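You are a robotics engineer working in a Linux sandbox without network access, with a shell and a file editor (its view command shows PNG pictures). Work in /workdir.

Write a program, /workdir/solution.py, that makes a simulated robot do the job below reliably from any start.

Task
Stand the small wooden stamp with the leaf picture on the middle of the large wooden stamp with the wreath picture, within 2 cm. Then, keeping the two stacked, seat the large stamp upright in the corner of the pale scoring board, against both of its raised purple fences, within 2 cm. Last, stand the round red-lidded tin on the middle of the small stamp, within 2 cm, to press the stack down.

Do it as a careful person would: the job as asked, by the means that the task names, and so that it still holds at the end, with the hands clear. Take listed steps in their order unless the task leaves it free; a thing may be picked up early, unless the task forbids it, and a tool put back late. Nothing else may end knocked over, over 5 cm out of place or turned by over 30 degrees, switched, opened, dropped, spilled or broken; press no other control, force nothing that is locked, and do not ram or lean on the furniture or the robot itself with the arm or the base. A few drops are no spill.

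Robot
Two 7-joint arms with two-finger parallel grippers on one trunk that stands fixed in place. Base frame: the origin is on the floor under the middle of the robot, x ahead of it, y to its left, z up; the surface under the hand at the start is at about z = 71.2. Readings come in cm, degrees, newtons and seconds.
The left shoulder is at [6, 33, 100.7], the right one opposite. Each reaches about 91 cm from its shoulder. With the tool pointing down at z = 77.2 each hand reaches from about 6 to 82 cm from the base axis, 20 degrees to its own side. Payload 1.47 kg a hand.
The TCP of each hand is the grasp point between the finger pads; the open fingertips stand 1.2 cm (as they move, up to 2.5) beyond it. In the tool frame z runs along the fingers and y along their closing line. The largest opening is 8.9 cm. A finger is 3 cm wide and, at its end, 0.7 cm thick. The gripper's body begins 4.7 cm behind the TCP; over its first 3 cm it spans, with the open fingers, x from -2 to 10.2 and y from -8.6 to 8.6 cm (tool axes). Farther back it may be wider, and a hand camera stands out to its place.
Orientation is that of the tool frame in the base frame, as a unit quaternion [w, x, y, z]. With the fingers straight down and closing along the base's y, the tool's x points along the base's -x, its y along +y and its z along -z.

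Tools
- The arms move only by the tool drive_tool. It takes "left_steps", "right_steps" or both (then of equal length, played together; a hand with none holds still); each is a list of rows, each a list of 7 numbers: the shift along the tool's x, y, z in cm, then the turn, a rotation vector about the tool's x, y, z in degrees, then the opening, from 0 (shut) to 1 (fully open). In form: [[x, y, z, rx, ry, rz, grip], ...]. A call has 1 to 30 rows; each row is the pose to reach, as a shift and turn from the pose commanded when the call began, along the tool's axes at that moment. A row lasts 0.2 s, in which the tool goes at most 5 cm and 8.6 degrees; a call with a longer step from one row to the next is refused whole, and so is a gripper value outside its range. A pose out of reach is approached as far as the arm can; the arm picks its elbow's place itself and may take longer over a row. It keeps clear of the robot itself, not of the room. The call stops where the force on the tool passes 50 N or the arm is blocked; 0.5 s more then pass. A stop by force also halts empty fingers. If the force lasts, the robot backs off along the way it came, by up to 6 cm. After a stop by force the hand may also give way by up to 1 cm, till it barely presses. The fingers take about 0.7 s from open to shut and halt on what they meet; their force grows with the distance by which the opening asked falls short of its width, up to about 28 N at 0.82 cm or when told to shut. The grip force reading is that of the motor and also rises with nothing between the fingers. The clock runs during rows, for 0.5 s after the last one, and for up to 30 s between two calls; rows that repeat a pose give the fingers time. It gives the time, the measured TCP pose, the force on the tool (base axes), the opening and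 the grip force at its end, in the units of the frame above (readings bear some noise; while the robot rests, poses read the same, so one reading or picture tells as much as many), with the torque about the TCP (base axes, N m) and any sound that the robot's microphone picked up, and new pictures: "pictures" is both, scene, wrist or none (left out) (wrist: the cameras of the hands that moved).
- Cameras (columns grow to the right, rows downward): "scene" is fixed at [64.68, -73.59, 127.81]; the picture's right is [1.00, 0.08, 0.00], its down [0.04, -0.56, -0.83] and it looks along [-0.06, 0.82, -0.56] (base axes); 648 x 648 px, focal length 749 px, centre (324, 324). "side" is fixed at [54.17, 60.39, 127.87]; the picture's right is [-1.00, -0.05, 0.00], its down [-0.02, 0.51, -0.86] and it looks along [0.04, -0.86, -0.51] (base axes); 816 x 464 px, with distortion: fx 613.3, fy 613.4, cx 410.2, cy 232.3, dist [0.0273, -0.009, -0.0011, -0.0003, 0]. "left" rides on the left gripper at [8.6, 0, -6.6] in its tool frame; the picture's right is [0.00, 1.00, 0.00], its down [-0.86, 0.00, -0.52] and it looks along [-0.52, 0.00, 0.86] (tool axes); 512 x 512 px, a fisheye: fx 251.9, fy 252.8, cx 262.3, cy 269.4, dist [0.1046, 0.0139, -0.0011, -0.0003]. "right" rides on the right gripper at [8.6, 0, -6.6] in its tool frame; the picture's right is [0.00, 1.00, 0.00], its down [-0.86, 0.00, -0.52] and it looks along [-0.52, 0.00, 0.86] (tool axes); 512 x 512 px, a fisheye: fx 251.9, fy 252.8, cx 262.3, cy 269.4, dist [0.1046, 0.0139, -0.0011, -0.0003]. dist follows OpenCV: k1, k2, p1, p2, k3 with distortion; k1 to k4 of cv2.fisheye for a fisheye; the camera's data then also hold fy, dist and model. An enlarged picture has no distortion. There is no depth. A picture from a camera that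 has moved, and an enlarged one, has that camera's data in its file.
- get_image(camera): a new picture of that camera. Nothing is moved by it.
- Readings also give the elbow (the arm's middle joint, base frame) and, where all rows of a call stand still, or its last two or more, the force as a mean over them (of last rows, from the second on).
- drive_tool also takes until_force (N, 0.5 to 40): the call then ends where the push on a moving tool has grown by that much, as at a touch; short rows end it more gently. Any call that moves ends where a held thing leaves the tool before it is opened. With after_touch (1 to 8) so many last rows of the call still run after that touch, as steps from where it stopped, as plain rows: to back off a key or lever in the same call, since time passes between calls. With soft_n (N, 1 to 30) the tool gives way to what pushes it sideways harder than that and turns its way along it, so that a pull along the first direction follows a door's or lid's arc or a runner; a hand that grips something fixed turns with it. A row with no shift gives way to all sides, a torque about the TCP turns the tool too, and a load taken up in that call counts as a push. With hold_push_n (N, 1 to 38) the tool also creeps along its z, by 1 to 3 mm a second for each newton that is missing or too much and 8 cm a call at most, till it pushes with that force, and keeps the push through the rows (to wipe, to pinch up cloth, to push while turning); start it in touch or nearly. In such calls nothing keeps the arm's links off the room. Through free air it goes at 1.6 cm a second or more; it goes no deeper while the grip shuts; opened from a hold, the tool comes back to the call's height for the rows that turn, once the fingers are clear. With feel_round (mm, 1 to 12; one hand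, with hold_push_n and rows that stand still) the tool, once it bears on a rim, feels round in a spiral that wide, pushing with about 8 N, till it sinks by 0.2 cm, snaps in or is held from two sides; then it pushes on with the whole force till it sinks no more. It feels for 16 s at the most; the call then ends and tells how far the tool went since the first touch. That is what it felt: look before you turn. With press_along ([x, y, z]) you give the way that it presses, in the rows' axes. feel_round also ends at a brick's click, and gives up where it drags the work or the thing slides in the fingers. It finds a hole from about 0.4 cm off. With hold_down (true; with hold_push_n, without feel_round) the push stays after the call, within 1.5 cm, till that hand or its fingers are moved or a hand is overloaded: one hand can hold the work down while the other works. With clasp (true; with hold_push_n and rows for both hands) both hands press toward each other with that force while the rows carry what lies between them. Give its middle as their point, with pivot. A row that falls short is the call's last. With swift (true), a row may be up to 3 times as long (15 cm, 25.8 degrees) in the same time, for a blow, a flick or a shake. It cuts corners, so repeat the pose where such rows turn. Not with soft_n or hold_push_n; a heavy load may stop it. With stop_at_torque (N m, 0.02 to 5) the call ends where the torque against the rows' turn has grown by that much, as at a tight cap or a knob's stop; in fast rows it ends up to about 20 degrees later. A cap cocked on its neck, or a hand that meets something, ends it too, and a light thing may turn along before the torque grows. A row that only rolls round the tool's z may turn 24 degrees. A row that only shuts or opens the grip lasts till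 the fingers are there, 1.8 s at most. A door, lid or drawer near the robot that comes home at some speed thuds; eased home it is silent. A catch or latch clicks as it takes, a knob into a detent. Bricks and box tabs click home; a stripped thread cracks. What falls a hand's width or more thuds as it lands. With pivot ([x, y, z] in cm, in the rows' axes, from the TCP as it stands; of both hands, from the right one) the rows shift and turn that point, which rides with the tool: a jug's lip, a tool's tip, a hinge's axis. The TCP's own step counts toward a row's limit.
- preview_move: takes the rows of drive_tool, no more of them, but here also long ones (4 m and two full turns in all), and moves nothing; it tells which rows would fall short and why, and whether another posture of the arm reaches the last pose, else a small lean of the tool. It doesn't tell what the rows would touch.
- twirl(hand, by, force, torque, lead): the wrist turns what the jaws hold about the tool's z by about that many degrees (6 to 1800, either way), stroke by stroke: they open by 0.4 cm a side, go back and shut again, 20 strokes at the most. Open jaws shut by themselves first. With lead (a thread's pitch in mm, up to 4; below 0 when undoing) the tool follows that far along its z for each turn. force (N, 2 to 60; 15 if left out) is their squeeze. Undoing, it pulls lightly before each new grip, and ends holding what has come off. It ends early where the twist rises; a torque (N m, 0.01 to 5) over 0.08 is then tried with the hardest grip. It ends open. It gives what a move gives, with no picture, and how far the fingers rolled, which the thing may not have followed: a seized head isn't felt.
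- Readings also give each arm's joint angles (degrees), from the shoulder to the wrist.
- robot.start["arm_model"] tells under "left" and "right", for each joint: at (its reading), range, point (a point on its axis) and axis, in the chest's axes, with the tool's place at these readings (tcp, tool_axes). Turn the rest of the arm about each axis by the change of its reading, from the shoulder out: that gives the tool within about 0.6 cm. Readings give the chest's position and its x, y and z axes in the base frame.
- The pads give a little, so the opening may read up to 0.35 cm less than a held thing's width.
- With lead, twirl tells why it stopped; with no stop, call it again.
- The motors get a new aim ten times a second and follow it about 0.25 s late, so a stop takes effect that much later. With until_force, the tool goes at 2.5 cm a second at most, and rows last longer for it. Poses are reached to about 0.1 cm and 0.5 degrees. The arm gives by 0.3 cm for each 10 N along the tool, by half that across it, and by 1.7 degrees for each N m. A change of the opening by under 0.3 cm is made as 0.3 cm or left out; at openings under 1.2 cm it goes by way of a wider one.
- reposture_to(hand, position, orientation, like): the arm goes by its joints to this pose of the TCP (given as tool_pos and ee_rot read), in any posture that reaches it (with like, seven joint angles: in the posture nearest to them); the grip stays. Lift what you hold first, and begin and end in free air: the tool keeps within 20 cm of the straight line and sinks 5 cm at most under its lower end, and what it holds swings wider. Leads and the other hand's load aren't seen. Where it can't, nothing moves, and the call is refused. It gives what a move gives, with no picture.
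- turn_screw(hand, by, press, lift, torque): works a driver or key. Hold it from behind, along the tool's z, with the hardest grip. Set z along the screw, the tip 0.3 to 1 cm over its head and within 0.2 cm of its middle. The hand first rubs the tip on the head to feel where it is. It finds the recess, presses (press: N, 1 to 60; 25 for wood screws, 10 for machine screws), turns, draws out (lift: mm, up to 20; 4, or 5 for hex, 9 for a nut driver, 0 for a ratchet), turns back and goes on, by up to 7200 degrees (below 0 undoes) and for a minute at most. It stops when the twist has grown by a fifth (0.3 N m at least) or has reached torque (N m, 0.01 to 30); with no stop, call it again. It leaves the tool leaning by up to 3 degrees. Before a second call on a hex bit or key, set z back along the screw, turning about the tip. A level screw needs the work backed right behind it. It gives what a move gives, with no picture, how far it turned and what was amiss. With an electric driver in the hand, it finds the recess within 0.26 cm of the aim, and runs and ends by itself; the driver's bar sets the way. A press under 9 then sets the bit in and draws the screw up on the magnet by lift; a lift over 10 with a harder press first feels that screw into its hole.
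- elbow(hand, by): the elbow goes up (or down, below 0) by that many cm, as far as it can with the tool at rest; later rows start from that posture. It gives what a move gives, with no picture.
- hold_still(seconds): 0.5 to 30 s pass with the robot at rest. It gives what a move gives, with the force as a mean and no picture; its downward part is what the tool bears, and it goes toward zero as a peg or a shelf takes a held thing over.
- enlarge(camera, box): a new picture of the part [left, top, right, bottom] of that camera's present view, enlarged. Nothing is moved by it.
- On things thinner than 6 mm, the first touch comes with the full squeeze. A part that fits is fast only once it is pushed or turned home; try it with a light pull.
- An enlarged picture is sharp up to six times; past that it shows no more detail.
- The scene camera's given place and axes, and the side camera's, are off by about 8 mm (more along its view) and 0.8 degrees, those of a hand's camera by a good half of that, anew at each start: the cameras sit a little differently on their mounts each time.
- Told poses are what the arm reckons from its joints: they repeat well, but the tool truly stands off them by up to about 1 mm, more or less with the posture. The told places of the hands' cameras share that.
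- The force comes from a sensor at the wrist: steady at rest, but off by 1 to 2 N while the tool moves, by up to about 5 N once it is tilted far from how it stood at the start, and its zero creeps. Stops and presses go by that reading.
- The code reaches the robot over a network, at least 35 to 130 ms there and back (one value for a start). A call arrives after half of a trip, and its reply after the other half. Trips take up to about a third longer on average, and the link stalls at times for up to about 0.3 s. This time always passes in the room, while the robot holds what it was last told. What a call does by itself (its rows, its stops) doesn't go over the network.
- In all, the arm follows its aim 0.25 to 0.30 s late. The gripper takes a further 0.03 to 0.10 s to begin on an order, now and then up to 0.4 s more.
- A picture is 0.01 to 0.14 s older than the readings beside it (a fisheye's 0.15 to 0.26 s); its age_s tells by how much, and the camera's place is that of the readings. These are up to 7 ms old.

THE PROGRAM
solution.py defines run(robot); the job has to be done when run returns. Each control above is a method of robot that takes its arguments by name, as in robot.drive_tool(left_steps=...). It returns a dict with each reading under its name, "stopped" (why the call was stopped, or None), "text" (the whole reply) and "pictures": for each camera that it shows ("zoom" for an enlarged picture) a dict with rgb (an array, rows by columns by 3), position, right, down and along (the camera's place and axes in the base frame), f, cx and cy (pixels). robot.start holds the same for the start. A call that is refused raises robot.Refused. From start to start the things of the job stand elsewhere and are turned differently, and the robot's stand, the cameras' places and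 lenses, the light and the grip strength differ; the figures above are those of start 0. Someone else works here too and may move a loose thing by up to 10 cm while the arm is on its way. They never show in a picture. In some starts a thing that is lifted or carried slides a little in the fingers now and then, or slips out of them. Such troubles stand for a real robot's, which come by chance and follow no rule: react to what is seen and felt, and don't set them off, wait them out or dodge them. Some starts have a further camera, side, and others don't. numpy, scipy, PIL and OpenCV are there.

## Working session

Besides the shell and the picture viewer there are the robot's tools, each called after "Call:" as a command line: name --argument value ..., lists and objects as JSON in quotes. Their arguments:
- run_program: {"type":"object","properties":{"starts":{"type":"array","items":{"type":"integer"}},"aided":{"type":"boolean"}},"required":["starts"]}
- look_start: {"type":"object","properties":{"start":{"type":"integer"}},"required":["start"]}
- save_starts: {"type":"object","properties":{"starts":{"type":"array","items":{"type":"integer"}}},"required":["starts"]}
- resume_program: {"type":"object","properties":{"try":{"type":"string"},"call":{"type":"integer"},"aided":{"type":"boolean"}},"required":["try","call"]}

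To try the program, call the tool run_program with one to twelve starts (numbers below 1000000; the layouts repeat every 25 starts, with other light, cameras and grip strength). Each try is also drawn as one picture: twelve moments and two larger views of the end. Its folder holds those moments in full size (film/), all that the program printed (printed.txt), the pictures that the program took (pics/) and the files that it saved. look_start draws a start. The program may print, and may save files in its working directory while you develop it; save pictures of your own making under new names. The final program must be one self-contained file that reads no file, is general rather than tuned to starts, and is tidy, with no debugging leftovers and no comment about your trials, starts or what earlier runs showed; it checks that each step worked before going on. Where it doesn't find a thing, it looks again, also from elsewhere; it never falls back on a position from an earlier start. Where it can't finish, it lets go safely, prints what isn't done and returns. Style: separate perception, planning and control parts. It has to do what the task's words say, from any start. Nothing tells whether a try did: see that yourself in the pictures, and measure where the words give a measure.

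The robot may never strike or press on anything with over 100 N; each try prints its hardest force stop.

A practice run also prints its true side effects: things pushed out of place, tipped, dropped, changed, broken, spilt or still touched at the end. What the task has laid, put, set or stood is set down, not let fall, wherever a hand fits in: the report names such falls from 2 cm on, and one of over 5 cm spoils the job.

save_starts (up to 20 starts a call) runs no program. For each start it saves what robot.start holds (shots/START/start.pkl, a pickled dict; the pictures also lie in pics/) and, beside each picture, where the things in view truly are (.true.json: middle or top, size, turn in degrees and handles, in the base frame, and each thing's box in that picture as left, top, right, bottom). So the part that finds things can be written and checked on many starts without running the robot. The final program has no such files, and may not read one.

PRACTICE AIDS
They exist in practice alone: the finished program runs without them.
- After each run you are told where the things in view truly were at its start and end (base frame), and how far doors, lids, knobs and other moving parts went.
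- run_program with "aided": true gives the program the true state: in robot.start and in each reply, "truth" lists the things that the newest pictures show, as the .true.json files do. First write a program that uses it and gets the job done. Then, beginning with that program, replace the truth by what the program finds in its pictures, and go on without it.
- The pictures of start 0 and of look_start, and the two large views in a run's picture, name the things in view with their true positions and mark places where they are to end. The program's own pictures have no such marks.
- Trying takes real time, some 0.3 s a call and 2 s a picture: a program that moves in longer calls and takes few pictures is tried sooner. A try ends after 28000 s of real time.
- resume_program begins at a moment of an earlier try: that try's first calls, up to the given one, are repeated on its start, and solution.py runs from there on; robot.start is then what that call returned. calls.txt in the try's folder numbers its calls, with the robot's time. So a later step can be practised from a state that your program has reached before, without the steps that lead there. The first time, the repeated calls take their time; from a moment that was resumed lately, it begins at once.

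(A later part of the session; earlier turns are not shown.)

Call:
run_program --starts '[100,101,102,103,104,105,106,107,108,109,110,111]' --aided false

```text
start 100: the program ran to its end; ended at 147 s after 76 calls; force stops 0; side effects: none; picture: runs/017_start100/film.png
truly, at the start (base frame, cm): leaf stamp middle [56.5, 5.8, 72.4], turned 139.0 degrees; wreath stamp middle [56.7, -4.0, 72.4], turned -141.0 degrees; scoring board face top [81.9, -5.0, 72.4], turned -90.0 degrees; sealed brads tin middle [75.5, -25.7, 73.0], turned 128.0 degrees; thick leather planner middle [68.5, -52.5, 75.4], turned -93.0 degrees; thin leather planner middle [67.0, -53.0, 72.5], turned -91.0 degrees; scoring board middle [81.9, -5.0, 72.0], turned -90.0 degrees
truly, at the end (base frame, cm): leaf stamp middle [85.6, 1.1, 76.1], turned 90.0 degrees; wreath stamp middle [85.6, 1.0, 73.7], turned -180.0 degrees; scoring board face top [82.2, -4.7, 72.4], turned -90.0 degrees; sealed brads tin middle [85.7, 1.1, 79.1], turned 145.0 degrees; scoring board middle [82.2, -4.7, 72.0], turned -90.0 degrees; sealed ink pad middle [81.9, 20.0, 72.1], turned -90.0 degrees; felt pen middle [111.2, 0.3, 101.7], turned 122.0 degrees; felt pen middle [111.2, 1.8, 101.7], turned -52.0 degrees; felt pen middle [112.6, -0.5, 101.4], turned -23.0 degrees; felt pen middle [112.8, 2.5, 101.1], turned -117.0 degrees; felt pen middle [112.6, -2.8, 101.4], turned 21.0 degrees; jute pouch middle [113.5, -1.1, 102.4], turned -90.0 degrees; coloured pencil middle [111.0, 17.9, 102.0], turned -146.0 degrees; coloured pencil middle [111.6, 17.2, 101.9], turned -155.0 degrees; coloured pencil middle [111.1, 19.9, 102.0], turned -133.0 degrees; coloured pencil middle [112.3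, 18.6, 101.7], turned 143.0 degrees
truly, parts that move: middle desk unit top drawer slides from 0 (shut) to 313 (open) mm: 0 at the start, 0 to 0 on the way, 0 at the end
All three steps are done.

start 101: the program ran to its end; ended at 202 s after 114 calls; force stops 0; side effects: none; picture: runs/017_start101/film.png
truly, at the start (base frame, cm): leaf stamp middle [68.3, -2.5, 72.4], turned 162.0 degrees; wreath stamp middle [61.3, -5.4, 72.4], turned -166.0 degrees; scoring board face top [81.4, -10.0, 72.4], turned -90.0 degrees; sealed brads tin middle [50.0, -28.9, 73.0], turned -105.0 degrees; thick leather planner middle [68.5, -57.5, 75.4], turned -93.0 degrees; thin leather planner middle [67.0, -58.0, 72.5], turned -91.0 degrees; sealed ink pad middle [81.4, 15.0, 72.1], turned -90.0 degrees
truly, at the end (base frame, cm): leaf stamp middle [85.1, -4.1, 76.1], turned -180.0 degrees; wreath stamp middle [85.1, -4.1, 73.7], turned -180.0 degrees; scoring board face top [81.7, -9.8, 72.4], turned -90.0 degrees; sealed brads tin middle [85.1, -4.1, 79.1], turned 11.0 degrees; scoring board middle [81.7, -9.8, 72.0], turned -90.0 degrees; sealed ink pad middle [81.4, 15.0, 72.1], turned -90.0 degrees
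truly, parts that move: middle desk unit top drawer slides from 0 (shut) to 313 (open) mm: 0 at the start, 0 to 0 on the way, 0 at the end
Setback: the tin is not where it was.
All three steps are done.

start 102: the program ran to its end; ended at 174 s after 94 calls; force stops 0; side effects: none; picture: runs/017_start102/film.png
truly, at the start (base frame, cm): leaf stamp middle [71.6, 8.2, 72.4], turned -73.0 degrees; wreath stamp middle [58.1, -3.9, 72.4], turned -160.0 degrees; scoring board face top [78.9, -5.0, 72.4], turned -90.0 degrees; sealed brads tin middle [60.7, -27.7, 73.0], turned -139.0 degrees; scoring board middle [78.9, -5.0, 72.0], turned -90.0 degrees; sealed ink pad middle [78.9, 20.0, 72.1], turned -90.0 degrees; thick leather planner middle [68.5, -52.5, 75.4], turned -93.0 degrees; thin leather planner middle [67.0, -53.0, 72.5], turned -91.0 degrees
truly, at the end (base frame, cm): leaf stamp middle [82.6, 1.0, 76.1], turned 0.0 degrees; wreath stamp middle [82.4, 1.0, 73.7], turned -90.0 degrees; scoring board face top [79.1, -4.7, 72.4], turned -90.0 degrees; sealed brads tin middle [82.8, 0.9, 79.1], turned -115.0 degrees; scoring board middle [79.1, -4.7, 72.0], turned -90.0 degrees; sealed ink pad middle [78.9, 20.0, 72.1], turned -90.0 degrees; thick leather planner middle [68.5, -52.5, 75.4], turned -93.0 degrees; thin leather planner middle [67.0, -53.0, 72.5], turned -91.0 degrees
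All three steps are done.

start 103: the program ran to its end; ended at 292 s after 181 calls; force stops 0; side effects: none; picture: runs/017_start103/film.png
truly, at the start (base frame, cm): leaf stamp middle [65.4, 3.2, 72.4], turned 2.0 degrees; wreath stamp middle [60.7, -5.4, 72.4], turned -116.0 degrees; scoring board face top [75.0, -12.7, 72.4], turned -90.0 degrees; sealed brads tin middle [44.5, -14.8, 73.0], turned -79.0 degrees; sealed ink pad middle [75.0, 12.3, 72.1], turned -90.0 degrees; scoring board middle [75.0, -12.7, 72.0], turned -90.0 degrees
truly, at the end (base frame, cm): leaf stamp middle [78.8, -7.0, 76.1], turned -92.0 degrees; wreath stamp middle [78.7, -6.9, 73.7], turned 179.0 degrees; scoring board face top [75.3, -12.5, 72.4], turned -90.0 degrees; sealed brads tin middle [78.9, -6.9, 79.1], turned -115.0 degrees; scoring board middle [75.3, -12.5, 72.0], turned -90.0 degrees; sealed ink pad middle [75.0, 12.3, 72.1], turned -90.0 degrees; middle desk unit top drawer middle [58.3, 40.5, 60.3], slid to 0.0 (shut 0.0, open 31.3)
truly, parts that move: middle desk unit top drawer slides from 0 (shut) to 313 (open) mm: 0 at the start, 0 to 0 on the way, 0 at the end
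Setback: the leaf stamp is not where it was.
Setback: stopped in row 8 (right hand): the held thing left the tool; the commanded pose is now the measured one.
Setback: stopped in row 20 (right hand): the held thing left the tool; the commanded pose is now the measured one.
Putting the tin aside.
All three steps are done.

start 104: the program ran to its end; ended at 358 s after 223 calls; force stops 0; side effects: none; picture: runs/017_start104/film.png
truly, at the start (base frame, cm): leaf stamp middle [72.6, 12.8, 72.4], turned 138.0 degrees; wreath stamp middle [58.8, 6.4, 72.4], turned -50.0 degrees; scoring board face top [81.9, -5.0, 72.4], turned -90.0 degrees; sealed brads tin middle [52.8, -19.3, 73.0], turned 146.0 degrees; sealed ink pad middle [81.9, 20.0, 72.1], turned -90.0 degrees; middle desk unit top drawer middle [58.4, 45.5, 60.3], slid to 0.0 (shut 0.0, open 31.3)
truly, at the end (base frame, cm): leaf stamp middle [85.1, 0.4, 76.1], turned 84.0 degrees; wreath stamp middle [85.2, 0.8, 73.7], turned -90.0 degrees; scoring board face top [81.9, -4.9, 72.4], turned -90.0 degrees; sealed brads tin middle [85.1, 0.5, 79.1], turned 154.0 degrees; scoring board middle [81.9, -4.9, 72.0], turned -90.0 degrees; sealed ink pad middle [81.9, 20.0, 72.1], turned -90.0 degrees; middle desk unit top drawer middle [58.4, 45.5, 60.3], slid to 0.0 (shut 0.0, open 31.3)
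truly, parts that move: middle desk unit top drawer slides from 0 (shut) to 313 (open) mm: 0 at the start, 0 to 0 on the way, 0 at the end
Setback: stopped in row 10 (right hand): the held thing left the tool; the commanded pose is now the measured one.
Setback: stopped in row 6 (right hand): the held thing left the tool; the commanded pose is now the measured one.
Setback: stopped in row 7 (right hand): the held thing left the tool; the commanded pose is now the measured one.
All three steps are done.

start 105: the program ran to its end; ended at 142 s after 77 calls; force stops 0; side effects: none; picture: runs/017_start105/film.png
truly, at the start (base frame, cm): leaf stamp middle [53.3, 0.8, 72.4], turned 126.0 degrees; wreath stamp middle [61.6, -13.1, 72.4], turned 119.0 degrees; scoring board face top [75.0, -18.4, 72.4], turned -90.0 degrees; sealed brads tin middle [43.9, -30.2, 73.0], turned -55.0 degrees; thick leather planner middle [68.5, -57.5, 75.4], turned -93.0 degrees; thin leather planner middle [67.0, -58.0, 72.5], turned -91.0 degrees; scoring board middle [75.0, -18.4, 72.0], turned -90.0 degrees; sealed ink pad middle [75.0, 6.6, 72.1], turned -90.0 degrees
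truly, at the end (base frame, cm): leaf stamp middle [78.6, -12.5, 76.1], turned 90.0 degrees; wreath stamp middle [78.6, -12.5, 73.7], turned 90.0 degrees; scoring board face top [75.3, -18.1, 72.4], turned -90.0 degrees; sealed brads tin middle [78.7, -12.4, 79.1], turned -44.0 degrees; scoring board middle [75.3, -18.1, 72.0], turned -90.0 degrees; sealed ink pad middle [75.0, 6.6, 72.1], turned -90.0 degrees; middle desk unit top drawer middle [58.4, 40.5, 60.3], slid to 0.0 (shut 0.0, open 31.3)
truly, parts that move: middle desk unit top drawer slides from 0 (shut) to 313 (open) mm: 0 at the start, 0 to 0 on the way, 0 at the end
All three steps are done.

start 106: the program ran to its end; ended at 143 s after 76 calls; force stops 0; side effects: none; picture: runs/017_start106/film.png
truly, at the start (base frame, cm): leaf stamp middle [57.5, 10.5, 72.4], turned -142.0 degrees; wreath stamp middle [55.3, -0.7, 72.4], turned -133.0 degrees; scoring board face top [69.8, -5.0, 72.4], turned -90.0 degrees; sealed brads tin middle [61.8, -27.0, 73.0], turned -82.0 degrees; scoring board middle [69.8, -5.0, 72.0], turned -90.0 degrees; sealed ink pad middle [69.8, 20.0, 72.1], turned -90.0 degrees; thick leather planner middle [68.5, -52.5, 75.4], turned -93.0 degrees; thin leather planner middle [67.0, -53.0, 72.5], turned -91.0 degrees
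truly, at the end (base frame, cm): leaf stamp middle [73.5, 0.9, 76.1], turned 180.0 degrees; wreath stamp middle [73.4, 0.9, 73.7], turned 180.0 degrees; scoring board face top [70.1, -4.8, 72.4], turned -90.0 degrees; sealed brads tin middle [73.6, 1.0, 79.1], turned -61.0 degrees; scoring board middle [70.1, -4.8, 72.0], turned -90.0 degrees; sealed ink pad middle [69.8, 20.0, 72.1], turned -90.0 degrees; middle desk unit top drawer middle [58.4, 45.5, 60.3], slid to 0.0 (shut 0.0, open 31.3)
truly, parts that move: middle desk unit top drawer slides from 0 (shut) to 313 (open) mm: 0 at the start, 0 to 0 on the way, 0 at the end
All three steps are done.

start 107: the program ran to its end; ended at 284 s after 184 calls; force stops 0; side effects: none; picture: runs/017_start107/film.png
truly, at the start (base frame, cm): leaf stamp middle [68.8, 6.3, 72.4], turned -152.0 degrees; wreath stamp middle [64.4, -7.4, 72.4], turned 98.0 degrees; scoring board face top [78.4, -10.0, 72.4], turned -90.0 degrees; sealed brads tin middle [81.3, -25.0, 73.0], turned 90.0 degrees; sealed ink pad middle [78.4, 15.0, 72.1], turned -90.0 degrees; middle desk unit top drawer middle [58.4, 40.5, 60.3], slid to 0.0 (shut 0.0, open 31.3); scoring board middle [78.4, -10.0, 72.0], turned -90.0 degrees
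truly, at the end (base frame, cm): leaf stamp middle [81.8, -4.1, 76.1], turned 180.0 degrees; wreath stamp middle [81.9, -4.1, 73.7], turned 90.0 degrees; scoring board face top [78.5, -9.8, 72.4], turned -90.0 degrees; sealed brads tin middle [81.9, -4.1, 79.1], turned 40.0 degrees; scoring board middle [78.5, -9.8, 72.0], turned -90.0 degrees; sealed ink pad middle [78.4, 15.0, 72.1], turned -90.0 degrees; felt pen middle [111.2, -4.7, 101.7], turned 122.0 degrees; felt pen middle [111.1, -7.8, 101.7], turned -41.0 degrees; felt pen middle [111.2, -3.2, 101.7], turned -52.0 degrees; felt pen middle [111.2, -9.2, 101.3], turned 140.0 degrees; felt pen middle [112.4, -6.6, 101.7], turned -113.0 degrees; felt pen middle [112.6, -5.5, 101.4], turned -23.0 degrees; felt pen middle [112.6, -7.8, 101.4], turned 21.0 degrees; felt pen middle [112.8, -2.5, 101.1], turned -117.0 degrees; jute pouch middle [113.5, -6.1, 102.4], turned -90.0 degrees; felt pen middle [111.2, -22.9, 100.8], turned -88.0 degrees
truly, parts that move: middle desk unit top drawer slides from 0 (shut) to 313 (open) mm: 0 at the start, 0 to 0 on the way, 0 at the end
Setback: the leaf stamp is not where it was.
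Setback: stopped in row 9 (right hand): the held thing left the tool; the commanded pose is now the measured one.
Setback: stopped in row 15 (right hand): the held thing left the tool; the commanded pose is now the measured one.
All three steps are done.

start 108: the program ran to its end; ended at 154 s after 79 calls; force stops 0; side effects: none; picture: runs/017_start108/film.png
truly, at the start (base frame, cm): leaf stamp middle [61.7, 4.2, 72.4], turned -156.0 degrees; wreath stamp middle [58.6, -10.3, 72.4], turned 29.0 degrees; scoring board face top [70.0, -10.0, 72.4], turned -90.0 degrees; sealed brads tin middle [48.1, -21.8, 73.0], turned -65.0 degrees; thick leather planner middle [68.5, -57.5, 75.4], turned -93.0 degrees; thin leather planner middle [67.0, -58.0, 72.5], turned -91.0 degrees; sealed ink pad middle [70.0, 15.0, 72.1], turned -90.0 degrees; scoring board middle [70.0, -10.0, 72.0], turned -90.0 degrees
truly, at the end (base frame, cm): leaf stamp middle [73.5, -4.3, 76.1], turned -180.0 degrees; wreath stamp middle [73.5, -4.2, 73.7], turned 0.0 degrees; scoring board face top [70.1, -9.9, 72.4], turned -90.0 degrees; sealed brads tin middle [73.6, -4.3, 79.1], turned -56.0 degrees; scoring board middle [70.1, -9.9, 72.0], turned -90.0 degrees; sealed ink pad middle [70.0, 15.0, 72.1], turned -90.0 degrees; middle desk unit top drawer middle [58.3, 40.5, 60.3], slid to 0.0 (shut 0.0, open 31.3); jute pouch middle [113.5, -6.1, 102.4], turned -90.0 degrees
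truly, parts that move: middle desk unit top drawer slides from 0 (shut) to 313 (open) mm: 0 at the start, 0 to 0 on the way, 0 at the end; middle desk unit second drawer slides from 0 (shut) to 313 (open) mm: 0 at the start, 0 to 0 on the way, 0 at the end
All three steps are done.

start 109: the program ran to its end; ended at 150 s after 76 calls; force stops 0; side effects: none; picture: runs/017_start109/film.png
truly, at the start (base frame, cm): leaf stamp middle [72.5, 8.7, 72.4], turned -119.0 degrees; wreath stamp middle [60.8, -6.7, 72.4], turned -110.0 degrees; scoring board face top [75.0, -8.7, 72.4], turned -90.0 degrees; sealed brads tin middle [77.5, -25.4, 73.0], turned 22.0 degrees; sealed ink pad middle [75.0, 16.3, 72.1], turned -90.0 degrees; scoring board middle [75.0, -8.7, 72.0], turned -90.0 degrees; thick leather planner middle [68.5, -52.5, 75.4], turned -93.0 degrees; thin leather planner middle [67.0, -53.0, 72.5], turned -91.0 degrees
truly, at the end (base frame, cm): leaf stamp middle [78.7, -2.9, 76.1], turned -90.0 degrees; wreath stamp middle [78.6, -2.9, 73.7], turned -90.0 degrees; scoring board face top [75.2, -8.5, 72.4], turned -90.0 degrees; sealed brads tin middle [78.7, -2.8, 79.1], turned 39.0 degrees; scoring board middle [75.2, -8.5, 72.0], turned -90.0 degrees; sealed ink pad middle [75.0, 16.3, 72.1], turned -90.0 degrees; jute pouch middle [113.5, -20.8, 102.0], turned -90.0 degrees
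All three steps are done.

start 110: the program ran to its end; ended at 147 s after 76 calls; force stops 0; side effects: none; picture: runs/017_start110/film.png
truly, at the start (base frame, cm): leaf stamp middle [66.5, 6.7, 72.4], turned 164.0 degrees; wreath stamp middle [64.4, -8.8, 72.4], turned 10.0 degrees; scoring board face top [77.2, -5.0, 72.4], turned -90.0 degrees; sealed brads tin middle [67.1, -21.2, 73.0], turned -42.0 degrees; sealed ink pad middle [77.2, 20.0, 72.1], turned -90.0 degrees
truly, at the end (base frame, cm): leaf stamp middle [81.0, 0.9, 76.1], turned -180.0 degrees; wreath stamp middle [80.9, 1.0, 73.7], turned 0.0 degrees; scoring board face top [77.5, -4.8, 72.4], turned -90.0 degrees; sealed brads tin middle [81.1, 1.0, 79.1], turned -29.0 degrees; scoring board middle [77.5, -4.8, 72.0], turned -90.0 degrees; sealed ink pad middle [77.2, 20.0, 72.1], turned -90.0 degrees; middle desk unit top drawer middle [63.4, 45.5, 60.3], slid to 0.0 (shut 0.0, open 31.3)
truly, parts that move: middle desk unit top drawer slides from 0 (shut) to 313 (open) mm: 0 at the start, 0 to 0 on the way, 0 at the end; middle desk unit second drawer slides from 0 (shut) to 313 (open) mm: 0 at the start, 0 to 0 on the way, 0 at the end
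All three steps are done.

start 111: the program ran to its end; ended at 151 s after 77 calls; force stops 0; side effects: none; picture: runs/017_start111/film.png
truly, at the start (base frame, cm): leaf stamp middle [68.4, 9.2, 72.4], turned -174.0 degrees; wreath stamp middle [64.6, -0.6, 72.4], turned 48.0 degrees; scoring board face top [81.1, -5.0, 72.4], turned -90.0 degrees; sealed brads tin middle [48.1, -19.3, 73.0], turned -51.0 degrees; thick leather planner middle [68.5, -52.5, 75.4], turned -93.0 degrees; thin leather planner middle [67.0, -53.0, 72.5], turned -91.0 degrees; scoring board middle [81.1, -5.0, 72.0], turned -90.0 degrees; sealed ink pad middle [81.1, 20.0, 72.1], turned -90.0 degrees
truly, at the end (base frame, cm): leaf stamp middle [85.0, 0.9, 76.1], turned -179.0 degrees; wreath stamp middle [84.9, 0.9, 73.7], turned 1.0 degrees; scoring board face top [81.5, -4.7, 72.4], turned -90.0 degrees; sealed brads tin middle [85.1, 0.8, 79.1], turned -46.0 degrees; scoring board middle [81.5, -4.7, 72.0], turned -90.0 degrees; sealed ink pad middle [81.1, 20.0, 72.1], turned -90.0 degrees; jute pouch middle [113.5, -1.1, 102.4], turned -90.0 degrees; jute pouch middle [113.5, 20.8, 102.2], turned -90.0 degrees
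All three steps are done.
```

View /workdir/runs/017_start103/film.png

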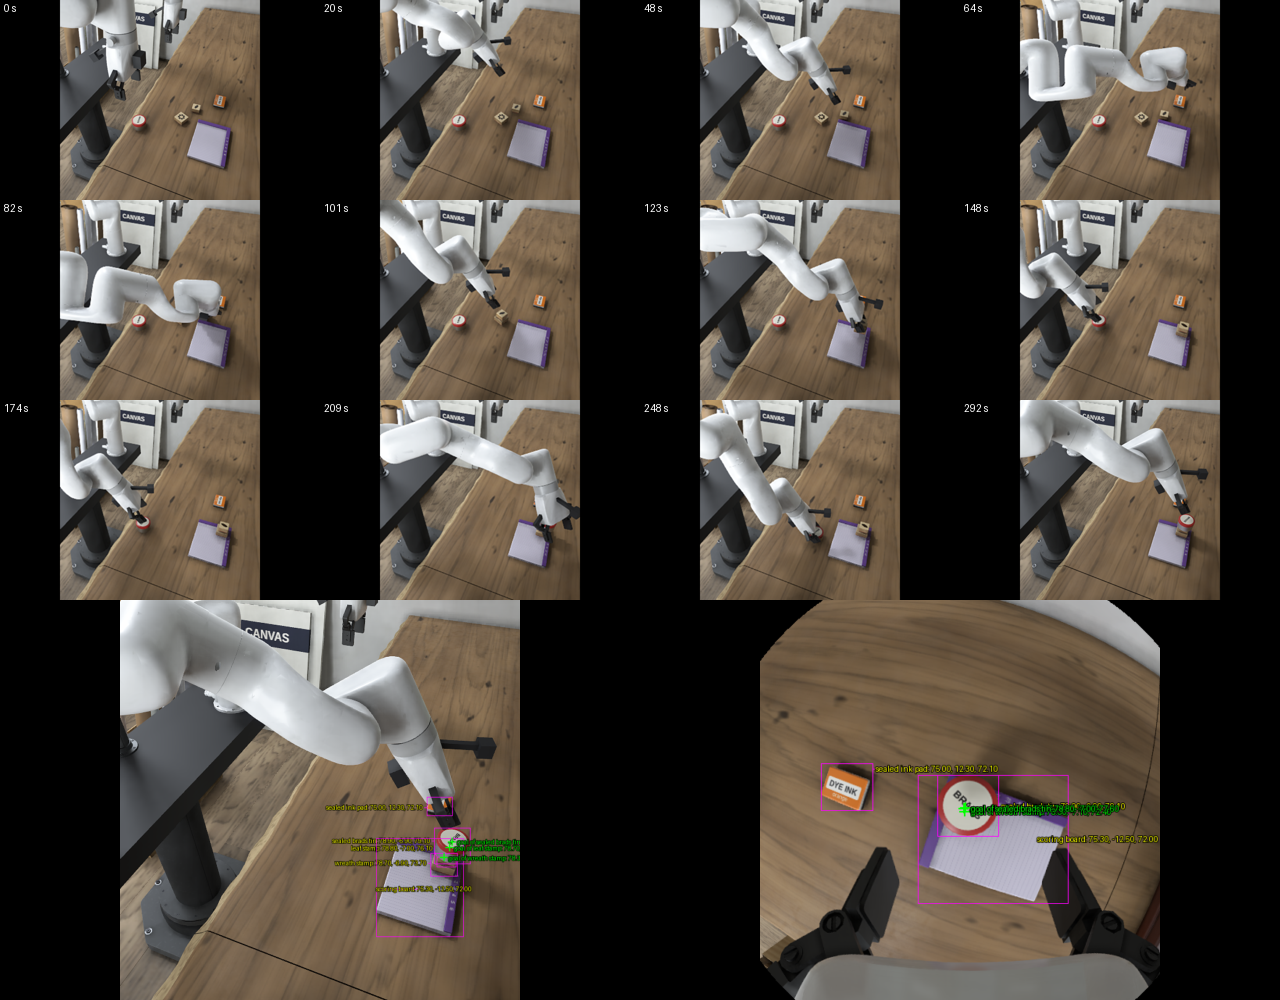

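View /workdir/runs/017_start104/film.png

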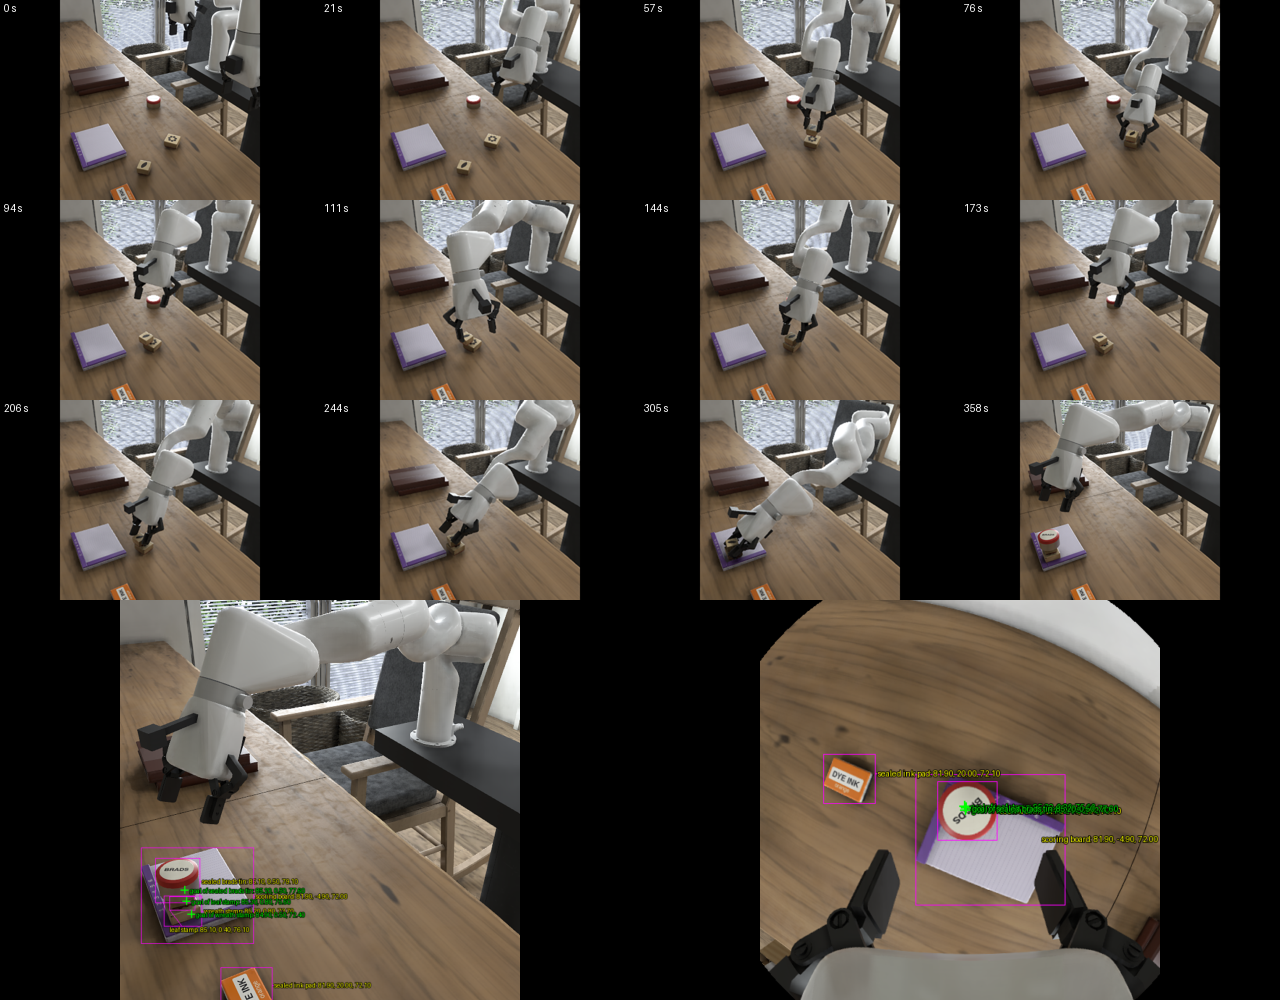

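```bash
cd /workdir; cp -r dev /tmp/dev_ctx5c; ls runs/017_start104; head -c 600 runs/017_start104/calls.txt
```

```text
calls.txt
film
film.png
pics
printed.txt
solution.py
1 2.5 s drive_tool
2 6.9 s reposture_to
3 7.0 s preview_move
4 10.4 s drive_tool
5 10.5 s get_image
6 10.6 s preview_move
7 14.0 s drive_tool
8 14.1 s get_image
9 14.2 s preview_move
10 16.5 s drive_tool
11 16.6 s get_image
12 16.7 s preview_move
13 18.7 s drive_tool
14 18.8 s get_image
15 18.9 s preview_move
16 21.0 s drive_tool
17 21.1 s get_image
18 34.1 s preview_move
19 36.4 s drive_tool
20 36.5 s get_image
21 38.4 s drive_tool
22 41.9 s drive_tool
23 42.0 s get_image
24 44.9 s drive_tool
25 50.5 s drive_tool
26 50.6 s get_image
27 54.3 s drive_tool
28 54.4 s get_image
29 56.7 s drive_too
```

Call:
run_program --starts '[112,113,114,115,116,117,118,119,120,121,122,123]' --aided false

```text
start 112: the program ran to its end; ended at 270 s after 179 calls; force stops 0; side effects: tin g tipped; picture: runs/018_start112/film.png
truly, at the start (base frame, cm): leaf stamp middle [61.9, 0.5, 72.4], turned -124.0 degrees; wreath stamp middle [64.9, -16.2, 72.4], turned 18.0 degrees; scoring board face top [80.0, -15.9, 72.4], turned -90.0 degrees; sealed brads tin middle [65.3, -27.0, 73.0], turned 89.0 degrees; scoring board middle [80.0, -15.9, 72.0], turned -90.0 degrees; thick leather planner middle [73.5, -52.5, 75.4], turned -93.0 degrees; thin leather planner middle [72.0, -53.0, 72.5], turned -91.0 degrees
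truly, at the end (base frame, cm): leaf stamp middle [83.7, -9.9, 76.1], turned -180.0 degrees; wreath stamp middle [83.7, -9.9, 73.7], turned 0.0 degrees; scoring board face top [80.4, -15.6, 72.4], turned -90.0 degrees; sealed brads tin middle [61.1, -21.0, 73.0], turned 173.0 degrees; scoring board middle [80.4, -15.6, 72.0], turned -90.0 degrees; sealed ink pad middle [80.0, 9.1, 72.1], turned -90.0 degrees; thick leather planner middle [73.5, -52.5, 75.4], turned -93.0 degrees; thin leather planner middle [72.0, -53.0, 72.5], turned -91.0 degrees; middle desk unit top drawer middle [63.4, 45.5, 60.3], slid to 0.0 (shut 0.0, open 31.3)
truly, parts that move: middle desk unit top drawer slides from 0 (shut) to 313 (open) mm: 0 at the start, 0 to 0 on the way, 0 at the end
Setback: stopped in row 16 (right hand): the held thing left the tool; the commanded pose is now the measured one.
Stopping: the tin can't be found.
Not done: stand the tin on the leaf stamp.

start 113: the program ran to its end; ended at 167 s after 92 calls; force stops 0; side effects: none; picture: runs/018_start113/film.png
truly, at the start (base frame, cm): leaf stamp middle [53.4, 1.5, 72.4], turned 31.0 degrees; wreath stamp middle [63.5, -2.5, 72.4], turned -167.0 degrees; scoring board face top [75.0, -9.0, 72.4], turned -90.0 degrees; sealed brads tin middle [48.5, -24.4, 73.0], turned 44.0 degrees; sealed ink pad middle [75.0, 16.0, 72.1], turned -90.0 degrees; middle desk unit top drawer middle [58.4, 45.5, 60.3], slid to 0.0 (shut 0.0, open 31.3)
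truly, at the end (base frame, cm): leaf stamp middle [78.6, -3.1, 76.1], turned 0.0 degrees; wreath stamp middle [78.6, -3.1, 73.7], turned -179.0 degrees; scoring board face top [75.3, -8.8, 72.4], turned -90.0 degrees; sealed brads tin middle [78.6, -3.1, 79.1], turned 80.0 degrees; scoring board middle [75.3, -8.8, 72.0], turned -90.0 degrees; sealed ink pad middle [75.0, 16.0, 72.1], turned -90.0 degrees; jute pouch middle [113.5, -1.1, 102.4], turned -90.0 degrees; jute pouch middle [113.5, -20.8, 102.0], turned -90.0 degrees
truly, parts that move: middle desk unit top drawer slides from 0 (shut) to 313 (open) mm: 0 at the start, 0 to 0 on the way, 0 at the end
Setback: the fingers did not take the tin.
All three steps are done.

start 114: the program ran to its end; ended at 167 s after 91 calls; force stops 0; side effects: none; picture: runs/018_start114/film.png
truly, at the start (base frame, cm): leaf stamp middle [52.2, 1.9, 72.4], turned 144.0 degrees; wreath stamp middle [57.5, -13.9, 72.4], turned -66.0 degrees; scoring board face top [75.0, -8.0, 72.4], turned -90.0 degrees; sealed brads tin middle [78.0, -23.7, 73.0], turned 179.0 degrees; thick leather planner middle [68.5, -52.5, 75.4], turned -93.0 degrees; thin leather planner middle [67.0, -53.0, 72.5], turned -91.0 degrees; sealed ink pad middle [75.0, 17.0, 72.1], turned -90.0 degrees; scoring board middle [75.0, -8.0, 72.0], turned -90.0 degrees
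truly, at the end (base frame, cm): leaf stamp middle [78.7, -2.3, 76.1], turned 91.0 degrees; wreath stamp middle [78.7, -2.3, 73.7], turned -89.0 degrees; scoring board face top [75.3, -7.9, 72.4], turned -90.0 degrees; sealed brads tin middle [78.7, -2.1, 79.1], turned -164.0 degrees; scoring board middle [75.3, -7.9, 72.0], turned -90.0 degrees; sealed ink pad middle [75.0, 17.0, 72.1], turned -90.0 degrees; middle desk unit top drawer middle [58.4, 45.5, 60.3], slid to 0.0 (shut 0.0, open 31.3)
truly, parts that move: middle desk unit top drawer slides from 0 (shut) to 313 (open) mm: 0 at the start, 0 to 0 on the way, 0 at the end
Setback: the fingers did not take the leaf stamp.
All three steps are done.

start 115: the program ran to its end; ended at 149 s after 77 calls; force stops 0; side effects: none; picture: runs/018_start115/film.png
truly, at the start (base frame, cm): leaf stamp middle [66.1, 2.5, 72.4], turned -113.0 degrees; wreath stamp middle [59.7, -11.3, 72.4], turned 75.0 degrees; scoring board face top [75.0, -14.2, 72.4], turned -90.0 degrees; sealed brads tin middle [50.7, -25.2, 73.0], turned 164.0 degrees; sealed ink pad middle [75.0, 10.8, 72.1], turned -90.0 degrees; scoring board middle [75.0, -14.2, 72.0], turned -90.0 degrees; thick leather planner middle [68.5, -52.5, 75.4], turned -93.0 degrees; thin leather planner middle [67.0, -53.0, 72.5], turned -91.0 degrees
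truly, at the end (base frame, cm): leaf stamp middle [78.6, -8.4, 76.1], turned -180.0 degrees; wreath stamp middle [78.6, -8.4, 73.7], turned 90.0 degrees; scoring board face top [75.2, -14.1, 72.4], turned -90.0 degrees; sealed brads tin middle [78.6, -8.4, 79.1], turned 173.0 degrees; scoring board middle [75.2, -14.1, 72.0], turned -90.0 degrees; sealed ink pad middle [75.0, 10.8, 72.1], turned -90.0 degrees
truly, parts that move: middle desk unit top drawer slides from 0 (shut) to 313 (open) mm: 0 at the start, 0 to 0 on the way, 0 at the end
All three steps are done.

start 116: the program ran to its end; ended at 167 s after 87 calls; force stops 0; side effects: none; picture: runs/018_start116/film.png
truly, at the start (base frame, cm): leaf stamp middle [67.1, 7.2, 72.4], turned -102.0 degrees; wreath stamp middle [56.1, -2.1, 72.4], turned -4.0 degrees; scoring board face top [75.0, -11.8, 72.4], turned -90.0 degrees; sealed brads tin middle [80.3, -26.6, 73.0], turned -173.0 degrees; thick leather planner middle [68.5, -52.5, 75.4], turned -93.0 degrees; thin leather planner middle [67.0, -53.0, 72.5], turned -91.0 degrees; scoring board middle [75.0, -11.8, 72.0], turned -90.0 degrees; sealed ink pad middle [75.0, 13.2, 72.1], turned -90.0 degrees
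truly, at the end (base frame, cm): leaf stamp middle [78.7, -5.9, 76.1], turned -180.0 degrees; wreath stamp middle [78.7, -5.9, 73.7], turned 0.0 degrees; scoring board face top [75.3, -11.6, 72.4], turned -90.0 degrees; sealed brads tin middle [78.8, -6.0, 79.1], turned -164.0 degrees; scoring board middle [75.3, -11.6, 72.0], turned -90.0 degrees; sealed ink pad middle [75.0, 13.2, 72.1], turned -90.0 degrees; jute pouch middle [113.5, -1.1, 102.4], turned -90.0 degrees; middle desk unit top drawer middle [58.3, 45.5, 60.3], slid to 0.0 (shut 0.0, open 31.3); jute pouch middle [113.5, -20.8, 102.0], turned -90.0 degrees
truly, parts that move: middle desk unit top drawer slides from 0 (shut) to 313 (open) mm: 0 at the start, 0 to 0 on the way, 0 at the end
Setback: the tin is not where it was.
All three steps are done.

start 117: the program ran to its end; ended at 463 s after 299 calls; force stops 0; side effects: none; picture: runs/018_start117/film.png
truly, at the start (base frame, cm): leaf stamp middle [69.5, 9.6, 72.4], turned 95.0 degrees; wreath stamp middle [62.5, 7.6, 72.4], turned 49.0 degrees; scoring board face top [76.2, -5.0, 72.4], turned -90.0 degrees; sealed brads tin middle [52.3, -17.9, 73.0], turned 60.0 degrees; thick leather planner middle [73.5, -52.5, 75.4], turned -93.0 degrees; thin leather planner middle [72.0, -53.0, 72.5], turned -91.0 degrees; scoring board middle [76.2, -5.0, 72.0], turned -90.0 degrees
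truly, at the end (base frame, cm): leaf stamp middle [80.6, 1.1, 76.1], turned -178.0 degrees; wreath stamp middle [79.9, 0.8, 73.7], turned 0.0 degrees; scoring board face top [76.5, -4.9, 72.4], turned -90.0 degrees; sealed brads tin middle [80.7, 1.1, 79.1], turned 66.0 degrees; scoring board middle [76.5, -4.9, 72.0], turned -90.0 degrees; sealed ink pad middle [76.2, 20.0, 72.1], turned -90.0 degrees; middle desk unit top drawer middle [63.4, 45.5, 60.3], slid to 0.0 (shut 0.0, open 31.3)
truly, parts that move: middle desk unit top drawer slides from 0 (shut) to 313 (open) mm: 0 at the start, 0 to 0 on the way, 0 at the end; middle desk unit second drawer slides from 0 (shut) to 313 (open) mm: 0 at the start, 0 to 0 on the way, 0 at the end; middle desk unit third drawer slides from 0 (shut) to 313 (open) mm: 0 at the start, 0 to 0 on the way, 0 at the end
Setback: the leaf stamp is not where it was.
Setback: stopped in row 9 (right hand): the held thing left the tool; the commanded pose is now the measured one.
Setback: stopped in row 12 (right hand): the held thing left the tool; the commanded pose is now the measured one.
Putting the wreath stamp aside.
Setback: stopped in row 12 (right hand): the held thing left the tool; the commanded pose is now the measured one.
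Setback: stopped in row 10 (right hand): the held thing left the tool; the commanded pose is now the measured one.
All three steps are done.

start 118: the program ran to its end; ended at 428 s after 272 calls; force stops 0; side effects: none; picture: runs/018_start118/film.png
truly, at the start (base frame, cm): leaf stamp middle [56.0, 3.1, 72.4], turned -41.0 degrees; wreath stamp middle [60.9, -16.3, 72.4], turned 128.0 degrees; scoring board face top [75.0, -12.4, 72.4], turned -90.0 degrees; sealed brads tin middle [50.9, -24.8, 73.0], turned -93.0 degrees; sealed ink pad middle [75.0, 12.6, 72.1], turned -90.0 degrees; scoring board middle [75.0, -12.4, 72.0], turned -90.0 degrees; thick leather planner middle [68.5, -52.5, 75.4], turned -93.0 degrees
truly, at the end (base frame, cm): leaf stamp middle [78.8, -6.3, 76.1], turned -90.0 degrees; wreath stamp middle [78.7, -6.4, 73.7], turned 90.0 degrees; scoring board face top [75.3, -12.1, 72.4], turned -90.0 degrees; sealed brads tin middle [78.9, -6.3, 79.1], turned -115.0 degrees; scoring board middle [75.3, -12.1, 72.0], turned -90.0 degrees; sealed ink pad middle [75.0, 12.6, 72.1], turned -90.0 degrees; middle desk unit top drawer middle [58.4, 45.5, 60.3], slid to 0.0 (shut 0.0, open 31.3)
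truly, parts that move: middle desk unit top drawer slides from 0 (shut) to 313 (open) mm: 0 at the start, 0 to 0 on the way, 0 at the end
Setback: stopped in row 16 (right hand): the held thing left the tool; the commanded pose is now the measured one.
Putting the leaf stamp aside.
Setback: stopped in row 23 (right hand): the held thing left the tool; the commanded pose is now the measured one.
Putting the wreath stamp aside.
Setback: stopped in row 6 (right hand): the held thing left the tool; the commanded pose is now the measured one.
All three steps are done.

start 119: the program ran to its end; ended at 199 s after 114 calls; force stops 0; side effects: none; picture: runs/018_start119/film.png
truly, at the start (base frame, cm): leaf stamp middle [53.5, 6.4, 72.4], turned 127.0 degrees; wreath stamp middle [64.9, 2.4, 72.4], turned -17.0 degrees; scoring board face top [78.3, -5.0, 72.4], turned -90.0 degrees; sealed brads tin middle [72.6, -20.5, 73.0], turned -160.0 degrees; sealed ink pad middle [78.3, 20.0, 72.1], turned -90.0 degrees; thick leather planner middle [68.5, -52.5, 75.4], turned -93.0 degrees; thin leather planner middle [67.0, -53.0, 72.5], turned -91.0 degrees; scoring board middle [78.3, -5.0, 72.0], turned -90.0 degrees
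truly, at the end (base frame, cm): leaf stamp middle [81.7, 0.7, 76.1], turned 89.0 degrees; wreath stamp middle [81.8, 0.7, 73.7], turned -90.0 degrees; scoring board face top [78.4, -5.0, 72.4], turned -90.0 degrees; sealed brads tin middle [81.8, 0.7, 79.1], turned -142.0 degrees; scoring board middle [78.4, -5.0, 72.0], turned -90.0 degrees; sealed ink pad middle [78.3, 20.0, 72.1], turned -90.0 degrees
Setback: stopped in row 13 (right hand): the held thing left the tool; the commanded pose is now the measured one.
All three steps are done.

start 120: the program ran to its end; ended at 211 s after 109 calls; force stops 0; side effects: none; picture: runs/018_start120/film.png
truly, at the start (base frame, cm): leaf stamp middle [57.4, 3.9, 72.4], turned 37.0 degrees; wreath stamp middle [58.9, -3.0, 72.4], turned -159.0 degrees; scoring board face top [70.2, -10.0, 72.4], turned -90.0 degrees; sealed brads tin middle [47.8, -16.1, 73.0], turned 35.0 degrees; sealed ink pad middle [70.2, 15.0, 72.1], turned -90.0 degrees; scoring board middle [70.2, -10.0, 72.0], turned -90.0 degrees; thick leather planner middle [68.5, -57.5, 75.4], turned -93.0 degrees; middle desk unit top drawer middle [58.4, 40.5, 60.3], slid to 0.0 (shut 0.0, open 31.3); thin leather planner middle [67.0, -58.0, 72.5], turned -91.0 degrees
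truly, at the end (base frame, cm): leaf stamp middle [73.9, -4.2, 76.1], turned -1.0 degrees; wreath stamp middle [73.9, -4.3, 73.7], turned 179.0 degrees; scoring board face top [70.5, -9.9, 72.4], turned -91.0 degrees; sealed brads tin middle [73.9, -4.1, 79.1], turned 37.0 degrees; scoring board middle [70.5, -9.9, 72.0], turned -91.0 degrees; sealed ink pad middle [70.2, 15.0, 72.1], turned -90.0 degrees; middle desk unit top drawer middle [58.4, 40.5, 60.3], slid to 0.0 (shut 0.0, open 31.3); felt pen middle [111.1, -7.8, 101.7], turned -41.0 degrees; felt pen middle [111.2, -4.7, 101.7], turned 122.0 degrees; felt pen middle [111.2, -3.2, 101.7], turned -52.0 degrees; felt pen middle [111.2, -9.2, 101.3], turned 140.0 degrees; felt pen middle [112.4, -6.6, 101.7], turned -113.0 degrees; felt pen middle [112.6, -5.5, 101.4], turned -23.0 degrees; felt pen middle [112.5, -9.6, 101.3], turned -67.0 degrees; felt pen middle [112.6, -7.8, 101.4], turned 21.0 degrees; felt pen middle [112.8, -2.5, 101.1], turned -117.0 degrees
truly, parts that move: middle desk unit top drawer slides from 0 (shut) to 313 (open) mm: 0 at the start, 0 to 0 on the way, 0 at the end; middle desk unit second drawer slides from 0 (shut) to 313 (open) mm: 0 at the start, 0 to 0 on the way, 0 at the end
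Setback: the leaf stamp is not where it was.
Setback: the arm fell short of its aim.
All three steps are done.

start 121: the program ran to its end; ended at 147 s after 76 calls; force stops 0; side effects: none; picture: runs/018_start121/film.png
truly, at the start (base frame, cm): leaf stamp middle [70.2, 10.6, 72.4], turned -110.0 degrees; wreath stamp middle [61.9, -2.2, 72.4], turned -149.0 degrees; scoring board face top [77.0, -5.0, 72.4], turned -90.0 degrees; sealed brads tin middle [50.4, -10.1, 73.0], turned 14.0 degrees; sealed ink pad middle [77.0, 20.0, 72.1], turned -90.0 degrees
truly, at the end (base frame, cm): leaf stamp middle [80.6, 0.9, 76.1], turned -180.0 degrees; wreath stamp middle [80.6, 0.9, 73.7], turned -180.0 degrees; scoring board face top [77.2, -4.8, 72.4], turned -90.0 degrees; sealed brads tin middle [80.7, 0.8, 79.1], turned 41.0 degrees; scoring board middle [77.2, -4.8, 72.0], turned -90.0 degrees; sealed ink pad middle [77.0, 20.0, 72.1], turned -90.0 degrees; middle desk unit top drawer middle [63.3, 45.5, 60.3], slid to 0.0 (shut 0.0, open 31.3)
truly, parts that move: middle desk unit top drawer slides from 0 (shut) to 313 (open) mm: 0 at the start, 0 to 0 on the way, 0 at the end; middle desk unit second drawer slides from 0 (shut) to 313 (open) mm: 0 at the start, 0 to 0 on the way, 0 at the end
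All three steps are done.

start 122: the program ran to its end; ended at 144 s after 76 calls; force stops 0; side effects: none; picture: runs/018_start122/film.png
truly, at the start (base frame, cm): leaf stamp middle [55.6, 0.7, 72.4], turned -105.0 degrees; wreath stamp middle [54.0, -12.7, 72.4], turned -65.0 degrees; scoring board face top [75.0, -13.6, 72.4], turned -90.0 degrees; sealed brads tin middle [45.5, -19.3, 73.0], turned 83.0 degrees; thick leather planner middle [68.5, -52.5, 75.4], turned -93.0 degrees; thin leather planner middle [67.0, -53.0, 72.5], turned -91.0 degrees; sealed ink pad middle [75.0, 11.4, 72.1], turned -90.0 degrees
truly, at the end (base frame, cm): leaf stamp middle [78.7, -7.6, 76.1], turned 180.0 degrees; wreath stamp middle [78.7, -7.6, 73.7], turned -90.0 degrees; scoring board face top [75.3, -13.3, 72.4], turned -90.0 degrees; sealed brads tin middle [78.8, -7.6, 79.1], turned 84.0 degrees; scoring board middle [75.3, -13.3, 72.0], turned -90.0 degrees; sealed ink pad middle [75.0, 11.4, 72.1], turned -90.0 degrees; middle desk unit top drawer middle [58.4, 45.5, 60.3], slid to 0.0 (shut 0.0, open 31.3)
truly, parts that move: middle desk unit top drawer slides from 0 (shut) to 313 (open) mm: 0 at the start, 0 to 0 on the way, 0 at the end
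All three steps are done.

start 123: the program ran to its end; ended at 290 s after 190 calls; force stops 0; side effects: none; picture: runs/018_start123/film.png
truly, at the start (base frame, cm): leaf stamp middle [56.6, 4.2, 72.4], turned 159.0 degrees; wreath stamp middle [54.9, -6.6, 72.4], turned -9.0 degrees; scoring board face top [69.8, -10.0, 72.4], turned -90.0 degrees; sealed brads tin middle [66.7, -27.6, 73.0], turned 137.0 degrees; thick leather planner middle [68.5, -57.5, 75.4], turned -93.0 degrees; sealed ink pad middle [69.8, 15.0, 72.1], turned -90.0 degrees; thin leather planner middle [67.0, -58.0, 72.5], turned -91.0 degrees; scoring board middle [69.8, -10.0, 72.0], turned -90.0 degrees
truly, at the end (base frame, cm): leaf stamp middle [73.7, -3.4, 76.0], turned 90.0 degrees; wreath stamp middle [73.7, -3.4, 73.6], turned 0.0 degrees; scoring board face top [70.3, -8.8, 72.4], turned -91.0 degrees; sealed brads tin middle [73.7, -3.3, 79.1], turned -123.0 degrees; scoring board middle [70.3, -8.8, 72.0], turned -91.0 degrees; sealed ink pad middle [69.8, 15.0, 72.1], turned -90.0 degrees; middle desk unit top drawer middle [58.3, 40.5, 60.3], slid to 0.0 (shut 0.0, open 31.3); jute pouch middle [113.5, -6.1, 102.4], turned -90.0 degrees
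truly, parts that move: middle desk unit top drawer slides from 0 (shut) to 313 (open) mm: 0 at the start, 0 to 0 on the way, 0 at the end
Setback: stopped in row 5 (right hand): the held thing left the tool; the commanded pose is now the measured one.
Setback: stopped in row 9 (right hand): the held thing left the tool; the commanded pose is now the measured one.
Setback: stopped in row 8 (right hand): the held thing left the tool; the commanded pose is now the measured one.
All three steps are done.
```

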